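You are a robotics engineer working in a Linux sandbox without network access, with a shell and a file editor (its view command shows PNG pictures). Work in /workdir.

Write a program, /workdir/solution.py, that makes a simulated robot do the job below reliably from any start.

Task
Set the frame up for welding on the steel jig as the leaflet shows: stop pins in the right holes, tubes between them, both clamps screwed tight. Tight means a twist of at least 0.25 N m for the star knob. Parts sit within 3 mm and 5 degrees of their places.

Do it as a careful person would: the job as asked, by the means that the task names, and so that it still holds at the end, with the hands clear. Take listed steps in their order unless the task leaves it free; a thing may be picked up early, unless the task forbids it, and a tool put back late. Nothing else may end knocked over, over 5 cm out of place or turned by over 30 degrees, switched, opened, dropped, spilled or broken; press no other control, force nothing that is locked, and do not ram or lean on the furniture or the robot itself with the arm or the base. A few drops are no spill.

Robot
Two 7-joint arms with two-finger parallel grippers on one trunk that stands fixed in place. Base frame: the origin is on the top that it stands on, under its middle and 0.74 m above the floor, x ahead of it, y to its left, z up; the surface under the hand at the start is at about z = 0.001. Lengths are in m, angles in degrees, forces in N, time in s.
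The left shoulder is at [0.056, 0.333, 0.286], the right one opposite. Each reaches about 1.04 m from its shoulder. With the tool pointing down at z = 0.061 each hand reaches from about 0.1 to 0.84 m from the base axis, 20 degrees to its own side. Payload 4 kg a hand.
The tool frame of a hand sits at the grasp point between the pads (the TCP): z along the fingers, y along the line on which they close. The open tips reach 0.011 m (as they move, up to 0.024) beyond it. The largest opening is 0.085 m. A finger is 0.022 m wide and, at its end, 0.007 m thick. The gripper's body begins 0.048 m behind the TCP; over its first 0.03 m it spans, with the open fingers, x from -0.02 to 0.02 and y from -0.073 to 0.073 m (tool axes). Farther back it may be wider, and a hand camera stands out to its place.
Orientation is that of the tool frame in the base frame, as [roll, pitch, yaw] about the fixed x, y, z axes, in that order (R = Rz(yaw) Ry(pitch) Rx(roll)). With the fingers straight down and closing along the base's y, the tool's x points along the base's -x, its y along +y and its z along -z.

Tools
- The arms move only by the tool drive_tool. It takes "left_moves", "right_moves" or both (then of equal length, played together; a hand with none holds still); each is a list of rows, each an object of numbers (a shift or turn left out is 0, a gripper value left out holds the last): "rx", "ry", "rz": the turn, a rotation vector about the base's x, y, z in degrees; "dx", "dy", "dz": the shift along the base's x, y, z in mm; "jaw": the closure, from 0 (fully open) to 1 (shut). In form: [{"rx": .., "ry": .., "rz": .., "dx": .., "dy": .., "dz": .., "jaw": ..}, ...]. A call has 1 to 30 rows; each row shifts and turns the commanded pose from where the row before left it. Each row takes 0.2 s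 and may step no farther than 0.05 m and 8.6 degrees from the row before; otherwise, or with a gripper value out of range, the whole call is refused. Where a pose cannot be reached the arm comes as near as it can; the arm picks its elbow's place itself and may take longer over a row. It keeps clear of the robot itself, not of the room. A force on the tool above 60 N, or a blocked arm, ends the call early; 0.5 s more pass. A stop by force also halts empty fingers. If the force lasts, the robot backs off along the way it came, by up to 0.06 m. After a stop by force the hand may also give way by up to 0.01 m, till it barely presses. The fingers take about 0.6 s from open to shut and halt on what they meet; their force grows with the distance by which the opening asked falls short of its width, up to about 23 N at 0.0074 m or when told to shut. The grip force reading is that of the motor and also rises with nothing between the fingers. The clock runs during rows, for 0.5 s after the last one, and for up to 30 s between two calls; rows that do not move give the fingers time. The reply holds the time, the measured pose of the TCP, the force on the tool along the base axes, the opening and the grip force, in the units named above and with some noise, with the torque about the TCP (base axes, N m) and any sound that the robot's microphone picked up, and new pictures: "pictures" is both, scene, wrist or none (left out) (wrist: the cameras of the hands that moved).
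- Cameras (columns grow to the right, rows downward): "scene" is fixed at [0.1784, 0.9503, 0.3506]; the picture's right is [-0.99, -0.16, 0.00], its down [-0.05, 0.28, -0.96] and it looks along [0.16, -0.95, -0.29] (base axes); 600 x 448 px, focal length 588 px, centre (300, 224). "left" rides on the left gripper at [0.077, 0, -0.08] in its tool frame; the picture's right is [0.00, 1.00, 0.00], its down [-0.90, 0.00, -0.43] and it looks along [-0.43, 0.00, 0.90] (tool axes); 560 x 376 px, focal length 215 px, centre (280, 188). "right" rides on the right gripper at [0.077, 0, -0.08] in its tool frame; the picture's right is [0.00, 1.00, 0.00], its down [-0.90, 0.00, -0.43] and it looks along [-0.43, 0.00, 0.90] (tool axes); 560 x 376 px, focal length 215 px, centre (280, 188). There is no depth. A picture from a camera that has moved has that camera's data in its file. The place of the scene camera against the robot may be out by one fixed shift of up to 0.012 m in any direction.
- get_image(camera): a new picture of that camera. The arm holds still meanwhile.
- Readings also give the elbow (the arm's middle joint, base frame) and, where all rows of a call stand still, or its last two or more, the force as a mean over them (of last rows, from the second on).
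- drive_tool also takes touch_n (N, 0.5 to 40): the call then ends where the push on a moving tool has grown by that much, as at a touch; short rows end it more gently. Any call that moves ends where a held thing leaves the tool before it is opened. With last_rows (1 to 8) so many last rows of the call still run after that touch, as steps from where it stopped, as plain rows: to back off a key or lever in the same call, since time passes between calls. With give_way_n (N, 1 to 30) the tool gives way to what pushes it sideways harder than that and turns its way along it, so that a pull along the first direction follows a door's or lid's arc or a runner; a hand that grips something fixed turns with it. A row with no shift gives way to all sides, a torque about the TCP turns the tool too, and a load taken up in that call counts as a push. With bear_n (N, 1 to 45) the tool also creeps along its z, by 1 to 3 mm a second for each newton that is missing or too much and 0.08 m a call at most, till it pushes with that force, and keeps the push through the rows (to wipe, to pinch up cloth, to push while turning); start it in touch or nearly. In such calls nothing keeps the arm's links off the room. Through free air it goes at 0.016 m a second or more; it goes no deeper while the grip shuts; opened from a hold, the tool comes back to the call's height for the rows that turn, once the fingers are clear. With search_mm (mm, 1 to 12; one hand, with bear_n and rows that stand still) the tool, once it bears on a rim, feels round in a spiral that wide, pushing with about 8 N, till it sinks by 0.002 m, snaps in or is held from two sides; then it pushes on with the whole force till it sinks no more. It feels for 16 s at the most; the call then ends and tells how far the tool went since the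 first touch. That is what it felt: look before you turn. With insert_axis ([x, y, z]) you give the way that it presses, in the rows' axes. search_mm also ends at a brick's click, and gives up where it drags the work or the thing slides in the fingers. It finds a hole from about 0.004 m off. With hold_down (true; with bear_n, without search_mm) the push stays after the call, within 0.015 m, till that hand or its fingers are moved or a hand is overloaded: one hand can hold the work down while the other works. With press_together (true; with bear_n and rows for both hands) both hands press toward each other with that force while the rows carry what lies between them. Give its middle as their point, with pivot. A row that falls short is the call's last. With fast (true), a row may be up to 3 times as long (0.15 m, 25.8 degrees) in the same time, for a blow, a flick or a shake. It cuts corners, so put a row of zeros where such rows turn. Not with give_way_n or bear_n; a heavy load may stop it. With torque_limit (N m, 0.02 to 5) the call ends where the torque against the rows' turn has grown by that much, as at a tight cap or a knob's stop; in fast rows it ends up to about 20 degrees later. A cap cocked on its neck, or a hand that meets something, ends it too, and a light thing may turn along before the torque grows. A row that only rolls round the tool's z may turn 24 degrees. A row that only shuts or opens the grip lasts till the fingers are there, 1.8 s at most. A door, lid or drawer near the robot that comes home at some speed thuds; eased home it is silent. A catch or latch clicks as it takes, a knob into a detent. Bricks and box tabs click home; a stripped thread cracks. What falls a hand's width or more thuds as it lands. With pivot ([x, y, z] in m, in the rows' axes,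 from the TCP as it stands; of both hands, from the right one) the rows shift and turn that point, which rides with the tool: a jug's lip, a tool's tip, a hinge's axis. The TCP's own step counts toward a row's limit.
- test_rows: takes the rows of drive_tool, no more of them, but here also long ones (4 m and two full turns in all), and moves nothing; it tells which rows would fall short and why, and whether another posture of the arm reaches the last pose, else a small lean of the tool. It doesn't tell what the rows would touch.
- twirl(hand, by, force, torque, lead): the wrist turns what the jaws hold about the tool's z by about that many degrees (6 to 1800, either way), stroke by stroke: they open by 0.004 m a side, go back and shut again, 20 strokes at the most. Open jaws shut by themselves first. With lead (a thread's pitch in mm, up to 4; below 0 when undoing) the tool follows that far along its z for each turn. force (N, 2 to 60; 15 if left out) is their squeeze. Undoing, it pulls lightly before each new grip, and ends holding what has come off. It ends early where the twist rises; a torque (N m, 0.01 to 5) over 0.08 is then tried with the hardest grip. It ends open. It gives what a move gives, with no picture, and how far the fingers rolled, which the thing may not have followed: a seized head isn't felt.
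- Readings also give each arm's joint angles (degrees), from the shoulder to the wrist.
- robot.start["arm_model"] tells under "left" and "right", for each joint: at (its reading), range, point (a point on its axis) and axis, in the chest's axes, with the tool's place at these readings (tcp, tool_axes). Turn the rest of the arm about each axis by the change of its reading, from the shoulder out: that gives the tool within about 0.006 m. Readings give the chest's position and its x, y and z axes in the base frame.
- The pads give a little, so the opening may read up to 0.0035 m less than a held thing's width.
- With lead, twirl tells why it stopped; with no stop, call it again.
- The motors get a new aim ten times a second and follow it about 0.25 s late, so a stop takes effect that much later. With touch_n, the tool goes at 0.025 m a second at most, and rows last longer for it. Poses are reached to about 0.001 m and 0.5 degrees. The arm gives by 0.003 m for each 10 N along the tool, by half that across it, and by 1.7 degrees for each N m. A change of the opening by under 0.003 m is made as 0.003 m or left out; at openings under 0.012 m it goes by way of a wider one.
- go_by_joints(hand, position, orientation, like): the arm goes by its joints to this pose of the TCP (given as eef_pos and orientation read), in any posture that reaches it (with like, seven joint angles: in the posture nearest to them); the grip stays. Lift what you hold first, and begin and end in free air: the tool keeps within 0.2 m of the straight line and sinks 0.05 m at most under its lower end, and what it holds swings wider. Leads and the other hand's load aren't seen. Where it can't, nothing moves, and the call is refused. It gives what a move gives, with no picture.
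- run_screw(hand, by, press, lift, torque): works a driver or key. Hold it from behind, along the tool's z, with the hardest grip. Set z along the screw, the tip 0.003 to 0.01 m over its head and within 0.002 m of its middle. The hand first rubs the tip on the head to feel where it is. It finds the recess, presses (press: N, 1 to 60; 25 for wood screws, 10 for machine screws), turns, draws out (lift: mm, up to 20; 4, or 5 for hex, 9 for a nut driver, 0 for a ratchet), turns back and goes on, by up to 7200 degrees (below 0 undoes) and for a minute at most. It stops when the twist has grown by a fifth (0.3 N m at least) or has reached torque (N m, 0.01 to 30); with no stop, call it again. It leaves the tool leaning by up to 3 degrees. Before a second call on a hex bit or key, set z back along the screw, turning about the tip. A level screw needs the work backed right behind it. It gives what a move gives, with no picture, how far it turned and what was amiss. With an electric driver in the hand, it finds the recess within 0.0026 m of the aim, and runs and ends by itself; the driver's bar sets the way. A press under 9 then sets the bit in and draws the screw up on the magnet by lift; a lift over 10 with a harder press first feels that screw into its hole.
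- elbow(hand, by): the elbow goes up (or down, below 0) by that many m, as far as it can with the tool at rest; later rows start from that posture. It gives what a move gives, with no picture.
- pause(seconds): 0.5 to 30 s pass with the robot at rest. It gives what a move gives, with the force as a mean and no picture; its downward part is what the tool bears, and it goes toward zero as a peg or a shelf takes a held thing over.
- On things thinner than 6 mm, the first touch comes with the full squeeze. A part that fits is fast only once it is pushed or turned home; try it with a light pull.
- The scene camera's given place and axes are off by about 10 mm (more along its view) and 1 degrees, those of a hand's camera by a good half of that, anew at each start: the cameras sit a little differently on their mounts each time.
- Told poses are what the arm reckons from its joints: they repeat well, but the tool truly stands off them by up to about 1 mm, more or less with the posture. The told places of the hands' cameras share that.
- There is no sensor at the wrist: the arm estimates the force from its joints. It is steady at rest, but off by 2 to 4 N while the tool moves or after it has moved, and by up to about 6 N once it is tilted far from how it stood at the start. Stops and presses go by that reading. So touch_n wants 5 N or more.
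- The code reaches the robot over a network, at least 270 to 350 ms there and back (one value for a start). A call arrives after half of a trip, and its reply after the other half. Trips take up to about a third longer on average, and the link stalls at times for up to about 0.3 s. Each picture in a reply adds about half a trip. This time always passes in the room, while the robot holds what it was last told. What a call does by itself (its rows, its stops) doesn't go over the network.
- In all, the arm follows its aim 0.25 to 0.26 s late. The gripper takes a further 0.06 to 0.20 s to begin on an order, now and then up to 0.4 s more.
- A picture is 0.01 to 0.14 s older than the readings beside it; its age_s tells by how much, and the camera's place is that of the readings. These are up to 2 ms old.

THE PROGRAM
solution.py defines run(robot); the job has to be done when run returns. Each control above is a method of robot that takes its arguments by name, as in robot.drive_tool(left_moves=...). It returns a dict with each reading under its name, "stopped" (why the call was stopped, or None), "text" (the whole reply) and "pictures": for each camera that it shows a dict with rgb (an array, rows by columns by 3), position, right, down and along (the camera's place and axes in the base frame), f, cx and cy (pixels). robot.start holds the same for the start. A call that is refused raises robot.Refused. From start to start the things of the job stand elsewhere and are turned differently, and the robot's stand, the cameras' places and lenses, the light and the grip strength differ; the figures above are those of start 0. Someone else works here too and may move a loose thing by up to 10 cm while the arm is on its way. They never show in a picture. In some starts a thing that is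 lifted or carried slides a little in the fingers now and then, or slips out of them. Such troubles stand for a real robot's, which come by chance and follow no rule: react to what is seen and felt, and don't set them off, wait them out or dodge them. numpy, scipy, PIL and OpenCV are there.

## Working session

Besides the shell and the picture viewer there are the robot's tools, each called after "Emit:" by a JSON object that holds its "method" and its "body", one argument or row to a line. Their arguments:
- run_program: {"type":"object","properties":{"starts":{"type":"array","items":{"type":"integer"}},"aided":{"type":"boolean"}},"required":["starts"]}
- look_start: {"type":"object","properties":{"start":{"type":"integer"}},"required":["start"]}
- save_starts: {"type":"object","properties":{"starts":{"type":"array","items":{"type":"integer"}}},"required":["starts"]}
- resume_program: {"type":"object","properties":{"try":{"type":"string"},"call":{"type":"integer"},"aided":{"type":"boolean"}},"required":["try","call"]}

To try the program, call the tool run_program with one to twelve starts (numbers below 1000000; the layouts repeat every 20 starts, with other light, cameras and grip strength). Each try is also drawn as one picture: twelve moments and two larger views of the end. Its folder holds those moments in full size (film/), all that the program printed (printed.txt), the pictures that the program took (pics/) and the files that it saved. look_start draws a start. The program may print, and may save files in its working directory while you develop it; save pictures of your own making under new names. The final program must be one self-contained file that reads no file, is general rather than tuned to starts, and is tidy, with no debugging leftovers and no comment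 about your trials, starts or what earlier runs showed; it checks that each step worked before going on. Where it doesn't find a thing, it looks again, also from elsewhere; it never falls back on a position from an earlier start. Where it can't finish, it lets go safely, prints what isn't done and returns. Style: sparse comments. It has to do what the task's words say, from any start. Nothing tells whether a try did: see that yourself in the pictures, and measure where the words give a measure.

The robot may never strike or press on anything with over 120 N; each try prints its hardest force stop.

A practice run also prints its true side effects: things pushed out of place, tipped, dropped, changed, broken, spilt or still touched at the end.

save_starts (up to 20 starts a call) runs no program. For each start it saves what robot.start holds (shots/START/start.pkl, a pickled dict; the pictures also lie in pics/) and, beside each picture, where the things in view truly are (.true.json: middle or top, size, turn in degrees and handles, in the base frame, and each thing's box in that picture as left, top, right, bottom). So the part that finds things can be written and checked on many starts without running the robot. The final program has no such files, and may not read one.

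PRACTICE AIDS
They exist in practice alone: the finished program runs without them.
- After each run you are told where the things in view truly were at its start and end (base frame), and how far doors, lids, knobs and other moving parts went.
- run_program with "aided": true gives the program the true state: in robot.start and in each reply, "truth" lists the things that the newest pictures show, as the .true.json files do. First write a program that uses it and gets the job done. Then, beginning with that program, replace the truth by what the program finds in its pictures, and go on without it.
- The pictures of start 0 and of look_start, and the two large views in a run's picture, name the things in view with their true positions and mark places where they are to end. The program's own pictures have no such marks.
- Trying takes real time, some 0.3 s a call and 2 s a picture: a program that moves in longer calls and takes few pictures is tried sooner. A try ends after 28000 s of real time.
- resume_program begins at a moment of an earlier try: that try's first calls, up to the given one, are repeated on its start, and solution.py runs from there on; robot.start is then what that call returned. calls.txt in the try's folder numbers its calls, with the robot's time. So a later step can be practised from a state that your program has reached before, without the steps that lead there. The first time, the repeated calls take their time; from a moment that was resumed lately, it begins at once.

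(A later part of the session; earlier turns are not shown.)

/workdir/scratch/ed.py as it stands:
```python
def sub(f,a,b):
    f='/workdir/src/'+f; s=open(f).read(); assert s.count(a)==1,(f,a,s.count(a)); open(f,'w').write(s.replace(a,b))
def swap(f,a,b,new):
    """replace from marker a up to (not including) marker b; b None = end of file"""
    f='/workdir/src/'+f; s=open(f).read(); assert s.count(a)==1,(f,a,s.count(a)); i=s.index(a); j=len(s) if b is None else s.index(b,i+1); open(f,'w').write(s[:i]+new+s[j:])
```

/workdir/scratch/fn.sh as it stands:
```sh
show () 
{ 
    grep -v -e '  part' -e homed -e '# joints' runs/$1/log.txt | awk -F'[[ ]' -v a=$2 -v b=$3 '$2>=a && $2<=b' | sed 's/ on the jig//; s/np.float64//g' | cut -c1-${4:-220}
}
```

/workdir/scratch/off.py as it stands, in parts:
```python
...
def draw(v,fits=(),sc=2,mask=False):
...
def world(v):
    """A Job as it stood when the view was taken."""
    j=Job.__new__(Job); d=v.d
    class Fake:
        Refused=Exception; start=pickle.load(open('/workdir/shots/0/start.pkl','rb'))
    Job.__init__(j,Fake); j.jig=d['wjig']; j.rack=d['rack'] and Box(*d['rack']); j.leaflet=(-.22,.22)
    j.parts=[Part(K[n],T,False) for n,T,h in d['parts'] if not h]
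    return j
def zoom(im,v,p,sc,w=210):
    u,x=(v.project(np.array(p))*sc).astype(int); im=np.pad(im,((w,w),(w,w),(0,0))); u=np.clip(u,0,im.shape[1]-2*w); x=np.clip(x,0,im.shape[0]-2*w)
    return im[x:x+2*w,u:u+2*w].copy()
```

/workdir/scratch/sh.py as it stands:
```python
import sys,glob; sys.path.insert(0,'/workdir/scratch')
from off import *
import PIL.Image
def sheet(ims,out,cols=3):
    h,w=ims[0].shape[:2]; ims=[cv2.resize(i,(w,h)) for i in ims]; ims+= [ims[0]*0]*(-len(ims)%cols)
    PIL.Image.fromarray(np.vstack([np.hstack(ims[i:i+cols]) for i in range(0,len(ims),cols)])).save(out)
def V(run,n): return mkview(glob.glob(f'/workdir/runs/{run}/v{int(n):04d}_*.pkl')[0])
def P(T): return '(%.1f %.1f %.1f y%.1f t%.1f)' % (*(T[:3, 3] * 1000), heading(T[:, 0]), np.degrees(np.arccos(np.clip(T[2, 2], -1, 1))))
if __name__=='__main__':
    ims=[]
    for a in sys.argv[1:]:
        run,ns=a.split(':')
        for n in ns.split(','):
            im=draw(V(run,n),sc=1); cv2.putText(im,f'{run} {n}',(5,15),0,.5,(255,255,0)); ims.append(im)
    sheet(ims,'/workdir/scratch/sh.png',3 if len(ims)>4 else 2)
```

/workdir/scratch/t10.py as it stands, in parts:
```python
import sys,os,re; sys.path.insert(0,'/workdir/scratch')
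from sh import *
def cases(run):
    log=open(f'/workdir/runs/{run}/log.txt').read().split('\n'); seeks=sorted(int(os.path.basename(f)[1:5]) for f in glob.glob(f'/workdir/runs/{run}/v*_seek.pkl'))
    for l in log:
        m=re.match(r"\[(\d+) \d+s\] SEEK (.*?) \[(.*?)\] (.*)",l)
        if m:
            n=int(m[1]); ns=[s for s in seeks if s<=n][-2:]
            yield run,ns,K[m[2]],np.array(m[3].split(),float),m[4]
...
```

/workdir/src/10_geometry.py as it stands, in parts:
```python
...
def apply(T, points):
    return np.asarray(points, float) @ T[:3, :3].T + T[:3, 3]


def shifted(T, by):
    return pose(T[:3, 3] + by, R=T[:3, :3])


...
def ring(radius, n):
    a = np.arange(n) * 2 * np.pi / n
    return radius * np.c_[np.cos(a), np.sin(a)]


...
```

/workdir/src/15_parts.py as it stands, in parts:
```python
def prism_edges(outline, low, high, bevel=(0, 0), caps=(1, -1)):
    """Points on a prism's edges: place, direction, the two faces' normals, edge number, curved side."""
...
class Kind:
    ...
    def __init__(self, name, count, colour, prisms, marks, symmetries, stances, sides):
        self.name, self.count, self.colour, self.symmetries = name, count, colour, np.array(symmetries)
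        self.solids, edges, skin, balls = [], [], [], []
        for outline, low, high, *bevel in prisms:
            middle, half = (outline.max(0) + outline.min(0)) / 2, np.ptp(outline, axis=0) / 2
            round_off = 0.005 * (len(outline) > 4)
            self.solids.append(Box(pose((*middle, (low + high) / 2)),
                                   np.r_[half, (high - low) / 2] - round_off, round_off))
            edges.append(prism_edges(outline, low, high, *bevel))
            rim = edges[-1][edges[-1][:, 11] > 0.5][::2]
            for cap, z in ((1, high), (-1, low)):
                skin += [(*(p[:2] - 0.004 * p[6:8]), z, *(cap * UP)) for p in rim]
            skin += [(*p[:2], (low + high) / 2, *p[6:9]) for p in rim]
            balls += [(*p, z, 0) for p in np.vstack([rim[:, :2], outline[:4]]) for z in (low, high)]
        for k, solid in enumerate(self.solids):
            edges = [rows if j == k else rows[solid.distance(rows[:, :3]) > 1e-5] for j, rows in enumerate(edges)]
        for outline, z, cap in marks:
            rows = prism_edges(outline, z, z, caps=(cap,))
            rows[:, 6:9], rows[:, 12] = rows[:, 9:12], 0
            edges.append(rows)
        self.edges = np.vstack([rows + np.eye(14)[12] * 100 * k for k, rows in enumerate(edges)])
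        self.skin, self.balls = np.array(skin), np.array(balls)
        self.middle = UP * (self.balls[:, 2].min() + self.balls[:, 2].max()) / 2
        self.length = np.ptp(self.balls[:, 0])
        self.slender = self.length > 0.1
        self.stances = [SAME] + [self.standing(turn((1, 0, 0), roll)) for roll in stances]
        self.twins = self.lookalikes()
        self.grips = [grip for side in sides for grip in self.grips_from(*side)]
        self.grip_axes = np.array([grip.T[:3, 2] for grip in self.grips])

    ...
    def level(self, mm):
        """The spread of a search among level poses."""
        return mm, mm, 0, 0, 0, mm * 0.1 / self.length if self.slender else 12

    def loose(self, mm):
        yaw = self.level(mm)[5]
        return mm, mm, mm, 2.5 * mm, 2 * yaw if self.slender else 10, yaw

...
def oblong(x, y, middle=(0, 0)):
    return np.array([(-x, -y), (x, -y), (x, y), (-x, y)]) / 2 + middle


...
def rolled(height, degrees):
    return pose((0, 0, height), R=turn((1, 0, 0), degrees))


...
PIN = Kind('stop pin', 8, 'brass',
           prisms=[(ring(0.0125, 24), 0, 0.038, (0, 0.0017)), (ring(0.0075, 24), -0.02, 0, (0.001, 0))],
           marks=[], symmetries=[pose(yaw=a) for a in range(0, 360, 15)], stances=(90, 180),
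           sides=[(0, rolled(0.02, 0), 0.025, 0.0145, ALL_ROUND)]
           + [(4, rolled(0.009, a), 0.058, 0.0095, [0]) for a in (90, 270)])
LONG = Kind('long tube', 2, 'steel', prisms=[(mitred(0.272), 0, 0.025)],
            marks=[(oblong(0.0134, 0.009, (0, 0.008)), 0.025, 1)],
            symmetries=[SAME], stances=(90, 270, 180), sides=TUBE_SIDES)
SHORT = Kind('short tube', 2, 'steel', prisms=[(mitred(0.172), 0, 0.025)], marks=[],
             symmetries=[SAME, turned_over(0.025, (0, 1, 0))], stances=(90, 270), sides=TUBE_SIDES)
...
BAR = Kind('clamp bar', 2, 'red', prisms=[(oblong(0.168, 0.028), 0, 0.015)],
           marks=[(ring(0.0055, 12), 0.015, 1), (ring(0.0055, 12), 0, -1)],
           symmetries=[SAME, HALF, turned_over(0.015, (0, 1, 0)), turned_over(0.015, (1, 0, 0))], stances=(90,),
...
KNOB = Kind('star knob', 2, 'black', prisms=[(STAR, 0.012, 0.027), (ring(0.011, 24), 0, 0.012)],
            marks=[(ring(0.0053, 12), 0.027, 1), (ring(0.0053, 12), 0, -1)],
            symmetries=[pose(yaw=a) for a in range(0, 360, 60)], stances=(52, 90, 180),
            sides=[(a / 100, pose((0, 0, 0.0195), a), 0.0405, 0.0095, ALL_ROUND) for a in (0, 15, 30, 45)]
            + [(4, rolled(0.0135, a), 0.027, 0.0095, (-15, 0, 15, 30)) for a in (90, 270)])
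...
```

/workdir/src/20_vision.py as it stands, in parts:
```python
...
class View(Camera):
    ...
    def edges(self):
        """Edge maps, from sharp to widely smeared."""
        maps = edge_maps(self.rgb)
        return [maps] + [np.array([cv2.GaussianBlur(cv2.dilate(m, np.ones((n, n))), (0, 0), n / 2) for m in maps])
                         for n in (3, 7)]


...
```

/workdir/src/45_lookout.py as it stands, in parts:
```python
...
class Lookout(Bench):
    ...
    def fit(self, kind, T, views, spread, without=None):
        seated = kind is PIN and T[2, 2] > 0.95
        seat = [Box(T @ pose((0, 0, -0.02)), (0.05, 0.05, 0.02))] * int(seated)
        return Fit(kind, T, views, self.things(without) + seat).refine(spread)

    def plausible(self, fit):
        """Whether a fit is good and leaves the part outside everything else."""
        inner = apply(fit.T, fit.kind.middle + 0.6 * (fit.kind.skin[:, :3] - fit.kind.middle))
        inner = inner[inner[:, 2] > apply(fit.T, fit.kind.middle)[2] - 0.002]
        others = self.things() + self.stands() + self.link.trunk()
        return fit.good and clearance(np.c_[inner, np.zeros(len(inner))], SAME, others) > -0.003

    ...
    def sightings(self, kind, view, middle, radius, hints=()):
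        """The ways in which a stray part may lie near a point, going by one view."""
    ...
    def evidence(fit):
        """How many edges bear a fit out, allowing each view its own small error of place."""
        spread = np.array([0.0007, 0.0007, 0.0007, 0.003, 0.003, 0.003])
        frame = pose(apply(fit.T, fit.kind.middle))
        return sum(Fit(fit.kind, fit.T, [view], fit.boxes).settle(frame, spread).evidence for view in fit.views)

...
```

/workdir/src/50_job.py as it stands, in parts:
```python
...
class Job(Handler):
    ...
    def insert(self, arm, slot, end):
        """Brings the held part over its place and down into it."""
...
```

```bash
cd /workdir && . scratch/fn.sh; show 011_start5 302 361 200; echo ......; show 011_start5 455 480 220; echo ....; show 011_start0 313 396 200
```

```text
[302 583s]    fit measure short tube (381.7 227.7 60.0 y-0.1 t180.0) sh1.00 m0.82 ag0.45 ti0.95 err[ 1.7 -0.3 -0.5] yaw180.0 tilt0
[302 583s]    fit measure short tube (381.7 227.7 60.0 y-0.2 t180.0) sh1.00 m0.81 ag0.45 ti0.95 err[ 1.7 -0.3 -0.5] yaw180.0 tilt0
[302 583s]    fit measure long tube (306.3 103.8 35.0 y-89.9 t0.0) sh1.00 m0.82 ag0.45 ti0.82 err[-0.7 -0.2 -0.5] yaw-90.0 tilt0
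[302 583s]    fit measure long tube (306.3 103.8 35.0 y-89.9 t0.0) sh1.00 m0.82 ag0.45 ti0.82 err[-0.7 -0.2 -0.5] yaw-90.0 tilt0
[302 583s] INSPECT [('short', '(-1.1 0.6 25.0 y179.9 t180.0)'), ('long ', '(2.0 -1.1 -0.0 y-0.5 t0.0)'), ('long ', '(1.0 -0.8 0.0 y0.1 t0.0)')]
[302 583s] == short tube at x = 0 mm, y = -124 mm try 1 cpu 68
[302 583s] plan short tube (414.1 -255.9 0.0 y-1.6 t0.0) ('right', 'pick', '(414.1 -255.9 26.5 y-1.6 t180.0)', 'drop', '(382.0 -18.4 61.5 y0.0 t180.0)', 'gap', (0.037), 'cost', (1.2), 'G', array([ 0. 
[308 598s]   view pick right [ 0.489 -0.256  0.187] [ -6  26 -23 118  15  39 -29]
[308 598s]    fit spot short tube (415.0 -256.4 0.0 y-1.6 t0.0) sh1.00 m1.00 ag1.00 ti0.95 err[ 0.   0.6 -0.5] yaw-2.0 tilt0
[312 604s] pick True gap 0.0247 [-0.8, -1.2, 0.7]
[315 610s]    fit in_hand short tube (382.2 -18.8 89.2 y-0.2 t0.2) sh1.00 m0.94 ag0.88 ti0.86 err[0.2 0.1 0.7] yaw0.0 tilt0
[315 610s]   in hand True (0.6 -0.0 26.0 y0.1 t179.7) jig (0.1 0.6 0.0 y-0.0 t0.0)
[320 617s]   down True [ 0.6  0.  24.9] [1.4, 0.2, -1.6]
[322 620s]    fit in_hand short tube (381.5 -18.9 89.3 y-0.3 t0.4) sh1.00 m0.98 ag0.97 ti0.81 err[-0.5  0.   0.8] yaw0.0 tilt1
[322 620s]   in hand True (0.6 -0.0 26.1 y0.1 t179.2) jig (0.2 0.3 0.0 y-0.0 t0.0)
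[327 627s]   down True [ 0.2 -0.3 25.4] [0.3, -0.4, -2.1]
[329 629s]    fit in_hand short tube (381.3 -18.8 88.6 y-0.2 t0.2) sh1.00 m0.98 ag0.97 ti0.88 err[-0.6  0.2  0.1] yaw0.0 tilt0
[329 629s]   in hand True (0.7 0.0 26.0 y0.1 t179.1) jig (0.1 0.2 0.0 y-0.0 t0.0)
[334 636s]   down True [ 0.4 -0.2 25.3] [0.9, -1.8, -0.8]
[336 638s]    fit in_hand short tube (381.8 -17.4 88.9 y-0.1 t0.4) sh1.00 m0.98 ag0.97 ti0.87 err[-0.1  0.5  0.4] yaw0.0 tilt1
[336 638s]   in hand True (0.7 0.0 26.0 y0.1 t179.1) jig (0.4 0.2 0.0 y-0.0 t0.0)
[341 645s]   down True [-0.3  0.1 24.5] [1.8, -0.1, -1.6]
[343 648s]    fit in_hand short tube (382.1 -20.1 89.0 y-0.2 t0.5) sh1.00 m0.98 ag0.96 ti0.88 err[-0.  -0.1  0.5] yaw0.0 tilt1
[343 648s]   in hand True (0.7 0.0 25.9 y0.2 t178.5) jig (0.1 0.2 0.0 y-0.0 t0.0)
[348 655s]   down True [-1.1 -0.5 22.3] [1.9, -0.1, -1.7]
[350 657s]    fit in_hand short tube (382.7 -19.1 89.5 y-0.2 t4.0) sh1.00 m0.98 ag0.97 ti0.86 err[-0.2 -0.1 -0.1] yaw0.0 tilt4
[350 657s]   in hand True (1.2 0.0 25.5 y0.2 t174.4) jig (0.2 0.2 0.0 y-0.0 t0.0)
[355 666s]   down True [ 0.2 -0.8  0.5] [0.7, -0.4, -1.5]
[358 670s]    fit measure long tube (305.7 104.3 35.0 y-89.5 t0.0) sh1.00 m0.82 ag0.58 ti0.81 err[-0.3 -0.7 -0.5] yaw-90.0 tilt0
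[358 670s]    fit measure long tube (305.7 104.5 35.0 y-89.4 t0.0) sh1.00 m0.83 ag0.59 ti0.81 err[-0.3 -0.5 -0.5] yaw-90.0 tilt0
[358 670s]    fit measure short tube (379.4 227.6 60.0 y-0.6 t180.0) sh0.75 m0.63 ag0.53 ti0.77 err[-0.6 -0.4 -0.5] yaw180.0 tilt0
[358 670s]    fit measure short tube (379.5 227.8 60.0 y-0.3 t180.0) sh0.75 m0.63 ag0.55 ti0.77 err[-0.5 -0.2 -0.5] yaw180.0 tilt0
[361 676s]   view inspect right [0.394 0.236 0.258] [ 56  40 -19  82  34  48 -60]
[361 676s]    fit measure short tube (380.6 227.9 60.0 y-0.1 t180.0) sh1.00 m0.78 ag0.62 ti0.94 err[ 0.6 -0.1 -0.5] yaw180.0 tilt0
[361 676s] INSPECT [('short', '(1.6 -0.2 0.0 y-0.0 t0.0)'), ('long ', '(0.8 -0.7 -0.0 y-0.1 t0.0)'), ('long ', '(0.5 -0.8 -0.0 y0.4 t0.0)'), ('short', '(-0.3 0.3 25.0 y179.9 t180.0)')]
[361 676s] == cross tube at x = 0 mm, y = 0 mm try 1 cpu 72
[361 676s] plan cross tube (449.8 -300.2 -0.0 y-0.0 t0.0) ('right', 'pick', '(449.8 -300.2 26.5 y-0.0 t180.0)', 'drop', '(380.4 105.3 61.5 y0.6 t180.0)', 'gap', (0.037), 'cost', (1.8), 'G', array([-0.
......
[455 1044s]   view tighten left [0.381 0.075 0.285] [  2  19 -34 110  13  54  44]
[455 1044s] TIGHT star knob at x = 0 mm, y = 50 mm True (0.3 49.7 40.0 y18.4 t0.0)
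[455 1044s] == star knob at x = 0 mm, y = -50 mm try 1 cpu 81
[455 1044s] plan star knob (269.4 545.1 -0.0 y5.0 t0.0) ('left', 'pick', '(269.4 545.1 32.3 y-55.0 t180.0)', 'drop', '(380.5 55.2 117.0 y-120.0 t180.0)', 'gap', (0.0525), 'cost', (0.7), 'G', array([-0.   ,  0.   ,  0.032
[458 1049s]   view pick left [0.31  0.475 0.21 ] [-58  18 -15 128   8  34  93]
[458 1049s]    fit spot star knob (269.3 545.3 0.0 y3.2 t0.0) sh1.00 m0.97 ag0.95 ti0.26 no truth
[458 1049s]    fit spot star knob (269.3 545.3 -0.0 y3.3 t0.0) sh1.00 m0.98 ag0.96 ti0.26 no truth
[461 1053s]   view seek left [0.287 0.535 0.297] [-85  12 -16 124 -22  49 114]
[461 1053s]   sightings 11 [('(270.4 546.4 3.6 y3.8 t3.0)', (0.94)), ('(271.9 548.3 4.5 y-56.0 t8.3)', (0.93))]
[464 1063s]   view seek left [0.337 0.431 0.229] [-53  16 -20 127   8  39  87]
[464 1063s]   sightings 3 [('(282.2 524.6 28.0 y-151.1 t94.2)', (0.67)), ('(282.1 525.6 14.9 y-159.6 t68.1)', (0.58))]
[464 1063s]    fit identify star knob (269.2 545.7 0.2 y3.9 t1.3) sh1.00 m0.95 ag0.94 ti0.52 no truth
[464 1063s]    fit identify star knob (269.3 545.6 0.2 y-56.2 t1.1) sh1.00 m0.95 ag0.92 ti0.52 no truth
[464 1063s]    fit identify star knob (283.1 534.3 18.8 y-130.4 t91.3) sh1.00 m0.66 ag0.55 ti0.58 no truth
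[464 1063s]    fit identify star knob (269.3 545.6 0.2 y-56.2 t1.2) sh1.00 m0.95 ag0.92 ti0.52 no truth
[464 1063s]    fit identify star knob (280.8 529.2 23.0 y-149.0 t97.2) sh1.00 m0.68 ag0.60 ti0.54 no truth
[464 1063s]    fit identify star knob (277.1 533.3 7.2 y-164.3 t51.4) sh1.00 m0.70 ag0.58 ti0.75 no truth
[464 1063s]    fit levelled star knob (269.6 545.2 -0.0 y4.0 t0.0) sh1.00 m0.95 ag0.94 ti0.52 no truth
[464 1063s] SEEK star knob [0.269 0.545 0.013] ('(269.6 545.2 -0.0 y4.0 t0.0)', 'no truth')
[464 1063s] TROUBLE in pick : the star knob is not where it was
[468 1076s]   view inspect left [0.382 0.042 0.258] [ 20  22  -4 119 -30  35  91]
[468 1076s] INSPECT [('clamp', '(-0.7 0.4 0.0 y179.5 t0.0)')]
[468 1076s] == star knob at x = 0 mm, y = -50 mm try 2 cpu 94
[468 1076s] plan star knob (269.6 545.2 -0.0 y4.0 t0.0) ('left', 'pick', '(269.6 545.2 32.3 y-56.0 t180.0)', 'drop', '(380.5 55.2 117.0 y-120.0 t180.0)', 'gap', (0.0525), 'cost', (0.8), 'G', array([-0.   ,  0.   ,  0.032
[472 1086s]   view pick left [0.309 0.475 0.209] [-46  17   0 129   0  34 102]
[472 1086s]    fit spot star knob (269.5 545.1 0.0 y3.2 t0.0) sh1.00 m0.97 ag0.95 ti0.32 no truth
[472 1086s]    fit spot star knob (269.5 545.1 -0.0 y3.3 t0.0) sh1.00 m0.97 ag0.95 ti0.32 no truth
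[475 1090s]   view seek left [0.288 0.535 0.297] [-70  11   1 124 -26  51 118]
[475 1090s]   sightings 8 [('(269.5 547.6 2.8 y3.3 t5.3)', (0.96)), ('(271.7 547.3 4.2 y-57.3 t6.5)', (0.95))]
[478 1099s]   view seek left [0.336 0.431 0.228] [-41  14  -5 128   2  38  94]
[478 1099s]   sightings 2 [('(282.1 524.5 28.1 y-152.2 t94.5)', (0.59)), ('(288.3 543.9 14.6 y-86.6 t67.3)', (0.52))]
[478 1099s]    fit identify star knob (269.2 545.7 -0.2 y3.6 t1.1) sh1.00 m0.98 ag0.96 ti0.57 no truth
[478 1099s]    fit identify star knob (269.5 545.7 -0.1 y-56.6 t1.1) sh1.00 m0.98 ag0.96 ti0.57 no truth
[478 1099s]    fit identify star knob (269.3 545.6 -0.1 y123.6 t0.8) sh1.00 m0.98 ag0.96 ti0.57 no truth
[478 1099s]    fit identify star knob (269.3 545.7 -0.2 y63.8 t1.1) sh1.00 m0.98 ag0.96 ti0.57 no truth
[478 1099s]    fit identify star knob (269.5 545.6 -0.1 y-56.5 t1.0) sh1.00 m0.98 ag0.96 ti0.57 no truth
[478 1099s]    fit identify star knob (269.6 546.5 -0.3 y-56.7 t2.5) sh1.00 m0.98 ag0.96 ti0.57 no truth
[478 1099s]    fit levelled star knob (269.5 545.2 0.0 y-56.2 t0.0) sh1.00 m0.97 ag0.95 ti0.57 no truth
[478 1099s] SEEK star knob [0.27  0.545 0.013] ('(269.5 545.2 0.0 y-56.2 t0.0)', 'no truth')
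[478 1099s] TROUBLE in pick : the star knob is not where it was
....
[313 639s] INSPECT [('short', '(-0.6 -0.7 0.0 y-0.4 t0.0)'), ('long ', '(-1.3 -0.6 -0.0 y0.2 t0.0)'), ('long ', '(0.2 -0.9 -0.0 y-0.1 t0.0)')]
[313 639s] == short tube at x = 0 mm, y = -124 mm try 1 cpu 45
[313 639s] plan short tube (426.2 -348.5 -0.0 y3.4 t0.0) ('right', 'pick', '(426.2 -348.5 26.5 y3.4 t180.0)', 'drop', '(381.2 -120.1 61.5 y-0.1 t180.0)', 'gap', (0.037), 'cost', (1.3), 'G', array([ 0.
[316 647s]   view pick right [ 0.502 -0.351  0.188] [ -4  24   0 118   0  38   7]
[316 647s]    fit spot short tube (427.1 -349.0 -0.0 y3.2 t0.0) sh1.00 m0.97 ag0.94 ti0.95 err[ 0.1  0.  -0.5] yaw3.0 tilt0
[320 653s] pick True gap 0.0248 [1.7, -0.1, -0.5]
[323 660s]    fit in_hand short tube (379.6 -118.7 88.9 y-0.0 t0.1) sh1.00 m0.96 ag0.94 ti0.84 err[ 0.6 -0.7  0.4] yaw0.0 tilt0
[323 660s]   in hand True (0.9 0.3 26.2 y0.1 t180.0) jig (0.1 -0.1 0.0 y0.0 t0.0)
[327 667s]   down True [ 0.1  0.1 14.3] [2.1, 2.5, -1.7]
[329 669s]    fit in_hand short tube (378.5 -118.1 89.8 y-0.0 t9.2) sh0.80 m0.95 ag0.93 ti0.83 err[ 0.5 -0.2  0.1] yaw0.0 tilt9
[329 669s]   in hand True (-0.2 0.3 25.3 y0.1 t170.8) jig (0.1 0.1 0.0 y0.0 t0.0)
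[334 678s]   down True [ 0.7  0.2 14.5] [2.2, 1.3, -0.2]
[336 680s]    fit in_hand short tube (378.4 -118.1 90.4 y-0.2 t9.4) sh0.60 m0.91 ag0.87 ti0.82 err[ 0.4 -0.1  0.7] yaw0.0 tilt9
[336 680s]   in hand True (-1.0 0.3 23.9 y0.0 t161.5) jig (0.1 0.1 0.0 y-0.0 t0.0)
[341 688s]   down True [-0.2 -0.3 15.5] [2.4, 2.3, -0.8]
[343 691s]    fit in_hand short tube (378.8 -117.5 89.3 y-0.3 t9.7) sh0.60 m0.91 ag0.85 ti0.81 err[-0.1 -0.6  0.6] yaw0.0 tilt10
[343 691s]   in hand True (-1.5 0.2 23.3 y0.1 t151.9) jig (0.0 -0.1 0.0 y-0.0 t0.0)
[346 698s]   down True [ 0.1 -0.2  5.2] [1.4, 0.9, -0.8]
[348 700s]    fit in_hand short tube (379.8 -119.7 88.7 y0.1 t0.1) sh0.75 m0.96 ag0.93 ti0.81 err[-0.2 -0.7  1.2] yaw0.0 tilt0
[348 700s]   in hand True (-1.4 0.2 23.4 y0.1 t151.6) jig (0.0 -0.1 0.0 y0.0 t0.0)
[352 708s]   down True [-0.6  0.4  4.9] [2.5, 2.7, -0.2]
[354 711s]    fit in_hand short tube (380.5 -118.5 89.3 y-0.0 t0.2) sh0.75 m0.95 ag0.91 ti0.83 err[-0.4 -0.5  1.8] yaw0.0 tilt0
[354 711s]   in hand True (-1.4 0.3 23.4 y0.1 t151.6) jig (0.0 0.2 0.0 y0.0 t0.0)
[357 717s]   down True [-0.1  1.3 15.7] [1.6, -0.2, 0.2]
[359 719s]    fit in_hand short tube (377.8 -118.6 88.9 y0.1 t9.1) sh0.60 m0.94 ag0.93 ti0.81 err[-0.3 -0.7  1.3] yaw0.0 tilt10
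[359 719s]   in hand True (-2.2 0.3 22.6 y-0.1 t142.4) jig (0.3 -0.1 0.0 y0.0 t0.0)
[364 728s]   down True [ 0.1 -0.2 14.8] [0.5, 0.2, -2.3]
[366 730s]    fit in_hand short tube (381.5 -117.6 90.6 y0.3 t8.1) sh0.60 m0.82 ag0.76 ti0.81 err[-0.3 -0.6  2. ] yaw0.0 tilt9
[366 730s]   in hand True (-1.0 0.5 22.0 y-0.3 t150.2) jig (0.1 0.0 0.0 y0.0 t0.0)
[370 738s]   down True [-0.1  0.2  6.8] [1.4, 0.1, -1.3]
[371 740s] TROUBLE in insert : the short tube at x = 0 mm, y = -124 mm does not go in
[371 740s]   no travel right (417.1 -348.9 79.6 y3.0 t150.2) [93.0, 29.5, 52.9, 139.9, -66.4, 1.4, 17.6]
[372 743s]   down True [-1.1  1.1  6.8] [0.8, 0.2, 1.0]
[378 757s]   view seek right [ 0.397 -0.13   0.297] [ 54  15   1 115  26  50 -99]
[378 757s]   sightings 15 [('(378.9 -131.4 57.4 y-0.5 t89.6)', (0.82)), ('(292.0 -34.7 59.3 y88.9 t113.2)', (0.9))]
[381 767s]   view seek right [ 0.457 -0.255  0.309] [ 27  16   8 103  -2  62 -79]
[381 767s]   sightings 6 [('(443.7 -50.4 61.6 y89.8 t88.9)', (0.64)), ('(323.2 -87.0 60.9 y95.0 t10.4)', (0.62))]
[381 767s]    fit identify short tube (382.9 -130.4 47.6 y-0.4 t85.7) sh1.00 m0.74 ag0.70 ti0.73 err[4.  0.1 0.5] yaw0.0 tilt0
[381 767s]    fit identify short tube (289.0 -42.0 52.0 y91.4 t114.1) sh0.57 m0.87 ag0.84 ti0.93 no truth
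[381 767s]    fit identify short tube (444.3 -25.9 49.7 y90.4 t83.7) sh0.80 m0.84 ag0.66 ti0.95 no truth
[381 767s]    fit identify short tube (287.9 -29.9 50.0 y89.7 t114.7) sh0.43 m0.88 ag0.82 ti0.50 no truth
[381 767s]    fit identify short tube (444.2 8.5 49.4 y90.4 t83.7) sh0.40 m0.87 ag0.86 ti0.95 no truth
[381 767s]    fit identify short tube (469.3 -24.5 51.5 y90.1 t96.7) sh0.50 m0.87 ag0.86 ti0.94 no truth
[381 767s]    fit identify short tube (468.6 -24.4 50.5 y90.1 t92.9) sh1.00 m0.71 ag0.67 ti0.94 no truth
[381 767s]    fit identify short tube (444.5 -42.2 49.0 y90.3 t83.2) sh0.80 m0.83 ag0.82 ti0.95 no truth
[381 767s]    fit identify short tube (318.8 -53.0 49.8 y90.5 t87.6) sh1.00 m0.64 ag0.64 ti0.80 err[-72.7  64.9   2.4] yaw0.0 tilt0
[381 767s] SEEK short tube [ 0.378 -0.12   0.054] ('(382.9 -130.4 47.6 y-0.4 t85.7)', 'err[4.  0.1 0.5] yaw0.0 tilt0')
[384 779s]   view inspect right [0.35  0.045 0.27 ] [ 66  24  -5 107  30  46 -91]
[384 779s]    fit measure long tube (456.2 4.8 35.0 y90.0 t0.0) sh1.00 m0.77 ag0.39 ti0.84 err[ 0.2 -0.2 -0.5] yaw90.0 tilt0
[384 779s]    fit measure long tube (456.2 4.8 35.0 y90.0 t0.0) sh1.00 m0.77 ag0.38 ti0.84 err[ 0.2 -0.2 -0.5] yaw90.0 tilt0
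[384 779s]    fit measure long tube (306.4 5.5 35.0 y-90.3 t0.0) sh1.00 m0.59 ag0.29 ti0.95 err[ 0.4 -0.5 -0.5] yaw-90.0 tilt0
[384 779s]    fit measure long tube (306.4 5.5 35.0 y-90.3 t0.0) sh1.00 m0.59 ag0.30 ti0.95 err[ 0.4 -0.5 -0.5] yaw-90.0 tilt0
[384 779s]    fit measure short tube (380.1 129.0 35.0 y179.9 t0.0) sh1.00 m0.73 ag0.37 ti0.87 err[-1.9  0.  -0.5] yaw180.0 tilt0
[384 779s]    fit measure short tube (380.0 129.1 35.0 y179.8 t0.0) sh1.00 m0.73 ag0.37 ti0.87 err[-2.   0.1 -0.5] yaw180.0 tilt0
[387 784s]   view inspect right [ 0.345 -0.061  0.268] [  54   22    1  101    0   56 -112]
[387 784s]    fit measure long tube (306.4 5.2 35.0 y-90.6 t0.0) sh1.00 m0.63 ag0.32 ti0.96 err[ 0.4 -0.8 -0.5] yaw-90.0 tilt0
[387 784s]    fit measure long tube (306.4 5.1 35.0 y-90.6 t0.0) sh1.00 m0.62 ag0.31 ti0.96 err[ 0.4 -0.9 -0.5] yaw-90.0 tilt0
[390 789s]   view seek right [ 0.325 -0.007  0.296] [  71   24    0  101   23   61 -114]
[390 789s]   sightings 10 [('(318.7 19.3 59.1 y-90.4 t84.7)', (0.94)), ('(293.8 18.5 61.8 y89.6 t95.5)', (0.94))]
[394 808s]   view seek right [0.261 0.098 0.342] [56 18 -2 92  0 69 63]
[394 808s]   sightings 6 [('(317.6 3.5 64.6 y89.2 t94.2)', (0.92)), ('(317.6 32.5 60.5 y90.1 t90.9)', (0.87))]
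[394 808s]    fit identify long tube (319.4 16.2 53.4 y-90.4 t92.4) sh1.00 m0.78 ag0.76 ti0.93 err[ 0.9 10.3  4.9] yaw-90.0 tilt0
[394 808s]    fit identify long tube (294.8 16.2 51.8 y89.6 t85.4) sh1.00 m0.76 ag0.75 ti0.91 err[ 1.3 10.1  4.8] yaw-90.0 tilt0
[394 808s]    fit identify long tube (318.3 5.4 49.9 y89.6 t87.1) sh1.00 m0.69 ag0.64 ti0.94 err[-0.1 -0.6  2.5] yaw-90.0 tilt0
[394 808s]    fit identify long tube (294.0 5.5 50.4 y-90.4 t89.8) sh1.00 m0.85 ag0.81 ti0.94 err[ 0.5 -0.6  2.5] yaw-90.0 tilt0
[394 808s]    fit identify long tube (294.5 -17.3 53.2 y89.7 t86.5) sh1.00 m0.81 ag0.79 ti0.97 err[  1.  -23.4   5.9] yaw-90.0 tilt0
[394 808s]    fit identify long tube (319.3 -17.5 54.4 y-90.3 t92.9) sh1.00 m0.80 ag0.77 ti0.96 err[  0.9 -23.4   5.8] yaw-90.0 tilt0
[394 808s]    fit identify long tube (319.9 5.3 52.1 y89.7 t95.7) sh1.00 m0.76 ag0.69 ti0.94 err[ 1.5 -0.6  2.9] yaw-90.0 tilt0
[394 808s]    fit identify long tube (294.4 -17.4 53.3 y89.7 t86.9) sh1.00 m0.80 ag0.77 ti0.97 err[  0.9 -23.5   5.9] yaw-90.0 tilt0
[394 808s]    fit identify long tube (319.6 -12.2 54.6 y-90.5 t94.6) sh1.00 m0.74 ag0.70 ti0.96 err[  1.1 -18.1   5.6] yaw-90.0 tilt0
[394 808s]    fit levelled long tube (294.1 5.5 47.5 y-90.7 t90.0) sh1.00 m0.79 ag0.77 ti0.94 err[ 0.6 -0.7 -0.5] yaw-90.0 tilt0
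[394 808s] SEEK long tube [0.308 0.004 0.047] ('(294.1 5.5 47.5 y-90.7 t90.0)', 'err[ 0.6 -0.7 -0.5] yaw-90.0 tilt0')
[394 808s] INSPECT [('long ', '(0.1 -1.6 -0.0 y0.1 t0.0)'), ('long ', 'OUT'), ('short', '(1.1 -0.8 0.0 y-0.1 t0.0)')]
[394 808s] == long tube at x = -74 mm, y = 0 mm try 2 cpu 80
[394 808s] DETOUR short tube (382.9 -130.4 47.6 y-0.4 t85.7) ('left', 'pick', '(376.5 -119.7 73.6 y-1.5 t165.1)', 'drop', '(499.8 -278.9 33.0 y41.9 t126.5)', 'gap', (0.037), 'cost', (11.0), 'G', array
```

```bash
cd /workdir && cat > scratch/e1.py <<'EOF'
import sys; sys.path.insert(0,'/workdir/scratch')
from ed import *
sub('15_parts.py','''        for outline, z, cap in marks:
            rows = prism_edges(outline, z, z, caps=(cap,))
            rows[:, 6:9], rows[:, 12] = rows[:, 9:12], 0
            edges.append(rows)
''','''        for outline, face in marks:
            rows = prism_edges(outline, 0, 0, caps=(1,))
            rows[:, :3], rows[:, 3:6] = apply(face, rows[:, :3]), rows[:, 3:6] @ face[:3, :3].T
            rows[:, 6:12], rows[:, 12] = np.tile(face[:3, 2], 2), 0
            edges.append(rows)
''')
sub('15_parts.py','''            marks=[(oblong(0.0134, 0.009, (0, 0.008)), 0.025, 1)],
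''','''            marks=[(oblong(0.0134, 0.009, (0, 0.008)), rolled(0.025, 0)),
                   (oblong(0.0134, 0.004), shifted(rolled(0.023, -90), (0, 0.0125, 0)))],
''')
sub('15_parts.py','''marks=[(ring(0.0055, 12), 0.015, 1), (ring(0.0055, 12), 0, -1)],''','''marks=[(ring(0.0055, 12), face) for face in (rolled(0.015, 0), rolled(0, 180))],''')
sub('15_parts.py','''marks=[(ring(0.0053, 12), 0.027, 1), (ring(0.0053, 12), 0, -1)],''','''marks=[(ring(0.0053, 12), face) for face in (rolled(0.027, 0), rolled(0, 180))],''')
EOF
python3 scratch/e1.py
cat > scratch/t11.py <<'EOF'
import sys,os,re; sys.path.insert(0,'/workdir/scratch')
from sh import *
from t10 import cases
def test(run,ns,kind,near,old=''):
    vs=[V(run,n) for n in ns]; j=world(vs[0]); t0=time.time()
    hints=[j.jig@s.nominal for s in j.slots if s.kind is kind and np.linalg.norm((j.jig@s.nominal)[:2,3]-near[:2])<.03]
    g=[f.T for f in j.sightings(kind,vs[0],near*(1,1,0),0.15,hints)[:8]]
    if g: g+=[f.T for f in j.sightings(kind,vs[1],apply(g[0],kind.middle),0.07)[:4]]
    g+=hints
    fits = [j.fit(kind, T, vs, kind.loose(4)) for T in g]
    for T in [fit.T for fit in sorted(fits, key=lambda fit: -fit.evidence)[:2] if fit.match > 0.5]:
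        fits += [j.fit(kind, T @ twin, vs, kind.loose(2)) for twin in kind.twins]
    print(run,ns,kind.name,'old',old[:100], len(hints))
    seen=set()
    for f in sorted(fits,key=lambda f:-j.evidence(f)):
        key=tuple(np.round(f.T[:3,1:3].ravel()).astype(int))
        if key in seen: continue
        seen.add(key); print('    ',P(f.T),'yz',f.T[2,1].round(1),'ev %.1f m%.2f ag%.2f'%(j.evidence(f),f.match,f.agreement),j.plausible(f),flush=True)
        if len(seen)>3: break
cs=[c for r in ('011_start0','011_start4','011_start5') for c in cases(r) if c[2] not in (PIN,KNOB)]
print(len(cs))
for c in cs[:5]+cs[-6:]: test(*c)
EOF
python3 scratch/t11.py
```

```text
22
011_start0 [378, 381] short tube old ('(382.9 -130.4 47.6 y-0.4 t85.7)', 'err[4.  0.1 0.5] yaw0.0 tilt0') 1
     (444.4 -24.4 49.9 y90.3 t82.8) yz 1.0 ev 27.7 m0.88 ag0.88 False
     (444.0 -28.1 49.0 y-89.8 t85.2) yz -1.0 ev 21.3 m0.91 ag0.91 False
     (317.4 -18.2 47.0 y89.6 t83.1) yz -1.0 ev 21.2 m0.88 ag0.87 False
     (379.3 -105.5 49.9 y179.7 t94.3) yz -1.0 ev 19.9 m0.87 ag0.85 True
011_start0 [390, 394] long tube old ('(294.1 5.5 47.5 y-90.7 t90.0)', 'err[ 0.6 -0.7 -0.5] yaw-90.0 tilt0') 1
     (308.2 4.8 36.4 y-90.5 t4.2) yz 0.1 ev 31.0 m0.97 ag0.93 True
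     (292.5 6.3 53.7 y89.5 t98.1) yz 1.0 ev 30.8 m0.81 ag0.42 False
     (306.4 4.2 64.0 y89.7 t178.5) yz 0.0 ev 22.4 m1.00 ag1.00 True
     (306.2 2.8 63.8 y-90.4 t177.4) yz -0.0 ev 22.1 m1.00 ag1.00 True
011_start0 [417, 423] short tube old ('(512.0 -292.8 15.7 y30.1 t88.3)', 'err[ 0.7 -1.   3.1] yaw30.0 tilt90') 0
     (512.1 -292.8 15.8 y30.1 t88.7) yz -1.0 ev 27.0 m0.90 ag0.86 True
     (464.9 -426.5 17.3 y27.6 t90.6) yz -1.0 ev 11.7 m0.74 ag0.74 False
     (518.6 -290.0 18.6 y-149.9 t93.6) yz 1.0 ev 10.2 m0.62 ag0.50 False
     (506.6 -268.1 16.8 y30.1 t86.5) yz 1.0 ev 10.1 m0.63 ag0.52 False
011_start0 [442, 445] long tube old ('(174.5 111.1 17.2 y90.3 t94.5)', 'err[-0.1 -0.8  3.2] yaw-90.0 tilt90') 0
     (199.3 111.4 14.5 y-89.7 t85.6) yz 1.0 ev 44.6 m0.85 ag0.74 True
     (174.6 111.2 17.5 y90.4 t94.4) yz 1.0 ev 28.0 m0.75 ag0.53 False
     (173.1 102.0 18.6 y-89.3 t101.7) yz -1.0 ev 19.8 m0.88 ag0.84 False
     (198.3 101.9 14.1 y90.6 t81.2) yz -1.0 ev 19.8 m0.88 ag0.84 False
011_start0 [472, 476] long tube old ('(156.4 111.4 26.5 y89.9 t177.4)', 'err[-0.2 -0.5  1. ] yaw90.0 tilt180') 0
     (156.4 111.5 26.5 y90.0 t177.1) yz -0.1 ev 48.0 m0.94 ag0.93 True
     (155.0 111.4 1.5 y-90.1 t3.3) yz -0.1 ev 40.7 m0.85 ag0.57 False
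     (167.7 115.8 12.9 y90.0 t84.6) yz -1.0 ev 19.7 m0.81 ag0.80 True
     (142.7 116.0 15.3 y-89.9 t95.9) yz -1.0 ev 19.4 m0.78 ag0.76 True
011_start4 [403, 406] long tube old ('(202.3 151.4 12.5 y-90.0 t90.0)', 'err[ 0.8 -0.6 -0.5] yaw90.0 tilt90') 0
     (177.3 151.4 13.1 y90.0 t89.4) yz 1.0 ev 74.4 m0.96 ag0.94 True
     (202.3 151.2 13.4 y-90.1 t90.4) yz 1.0 ev 56.3 m0.87 ag0.61 True
     (177.3 138.0 13.2 y-90.1 t90.0) yz -1.0 ev 21.8 m0.84 ag0.82 True
     (202.3 138.0 13.3 y89.9 t89.9) yz -1.0 ev 21.2 m0.85 ag0.82 True
011_start4 [420, 423] long tube old ('(202.3 151.8 12.5 y-90.0 t90.0)', 'err[ 0.8 -1.2 -0.5] yaw90.0 tilt90') 0
     (177.4 151.8 11.8 y90.0 t89.2) yz 1.0 ev 66.5 m0.96 ag0.95 True
     (202.4 151.4 12.3 y-90.0 t90.5) yz 1.0 ev 44.1 m0.83 ag0.58 False
     (202.5 160.3 13.6 y90.0 t90.8) yz -1.0 ev 20.4 m0.86 ag0.83 True
     (178.3 160.7 12.8 y-90.0 t85.1) yz -1.0 ev 20.2 m0.86 ag0.84 True
011_start4 [440, 443] long tube old ('(197.0 152.1 25.0 y89.3 t180.0)', 'err[ 1.  -0.9 -0.5] yaw89.0 tilt180') 0
     (196.8 152.3 26.0 y89.3 t178.4) yz 0.0 ev 43.2 m1.00 ag1.00 True
     (196.6 152.3 0.7 y-90.6 t0.7) yz -0.0 ev 34.4 m0.85 ag0.57 False
     (208.5 157.5 10.8 y-90.6 t86.8) yz 1.0 ev 26.4 m0.73 ag0.58 False
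     (183.7 142.0 13.8 y89.3 t92.1) yz 1.0 ev 26.1 m0.74 ag0.56 False
011_start4 [470, 473] long tube old ('(208.6 151.2 12.5 y-91.1 t90.0)', 'err[ 0.1 -0.5 -0.5] yaw-91.0 tilt90') 0
     (208.7 151.1 12.2 y-91.0 t89.7) yz 1.0 ev 67.8 m0.90 ag0.88 True
     (183.7 151.3 12.5 y89.0 t90.1) yz 1.0 ev 49.0 m0.82 ag0.57 False
     (208.9 135.3 14.6 y89.0 t92.9) yz -1.0 ev 19.4 m0.85 ag0.83 True
     (184.4 160.3 12.6 y-90.9 t87.6) yz -1.0 ev 18.8 m0.86 ag0.84 True
011_start4 [490, 493] long tube old ('(196.9 150.1 -0.0 y-90.9 t0.0)', 'err[ 0.9 -0.9 -0.5] yaw-91.0 tilt0') 0
     (196.7 150.1 0.7 y-91.0 t0.5) yz -0.0 ev 54.4 m1.00 ag1.00 True
     (196.7 150.6 25.9 y89.1 t179.2) yz 0.0 ev 43.2 m1.00 ag1.00 True
     (183.7 150.1 12.4 y89.1 t92.4) yz 1.0 ev 39.6 m0.80 ag0.78 True
     (208.6 146.8 10.4 y-91.0 t87.9) yz 1.0 ev 32.8 m0.75 ag0.62 True
011_start5 [239, 245] long tube old ('(337.7 325.8 -0.4 y-178.3 t1.3)', 'err[-0.2  0.6 -0.9] yaw-178.0 tilt0') 0
     (337.7 325.6 -0.4 y-178.3 t0.7) yz -0.0 ev 54.6 m0.98 ag0.97 True
     (338.6 325.5 24.6 y1.8 t179.2) yz -0.0 ev 43.6 m0.96 ag0.95 True
     (337.6 315.4 9.9 y1.5 t79.9) yz -1.0 ev 26.5 m0.89 ag0.89 False
     (337.4 339.7 16.0 y1.6 t100.1) yz 1.0 ev 23.2 m0.73 ag0.48 False
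```

```bash
cd /workdir && cat > scratch/t12.py <<'EOF'
import sys,os,re; sys.path.insert(0,'/workdir/scratch')
from sh import *
vs=[V('011_start0',n) for n in (378,381)]; j=world(vs[0])
print([(t['name'],t['centre'],t['yaw']) for t in vs[1].d['truth'] if 'tube' in t['name']], P(j.jig))
s=[s for s in j.slots if s.kind is SHORT][1]
ims=[]
for sp in (SHORT.loose(4),SHORT.level(3)):
    f=j.fit(SHORT,j.jig@s.nominal,vs,sp); print(P(f.T),f.match,f.agreement,f.shown,f.tint,j.evidence(f),j.plausible(f))
    ims+=[zoom(draw(v,[(f,(255,0,0))],3),v,apply(f.T,SHORT.middle),3,330) for v in vs]
sheet(ims,'scratch/sh.png',2)
EOF
python3 scratch/t12.py
```

```text
[('long tube', [0.306, 0.006, 0.048], -90.0), ('short tube', [0.382, 0.129, 0.048], 180.0), ('long tube', [0.456, 0.005, 0.048], 90.0), ('short tube', [0.379, -0.118, 0.048], 0.0), ('cross tube', [0.442, -0.425, 0.013], -62.0)] (382.0 4.1 35.0 y-0.1 t0.0)
(378.7 -116.6 35.8 y-0.2 t4.9) 0.943179232232711 0.9243076860699956 1.0 0.9326997065948228 19.39735084136327 True
(378.6 -118.3 35.0 y-0.4 t0.0) 0.9565147238109656 0.9414763836755976 1.0 0.9382485100778483 19.658263879617053 True
```

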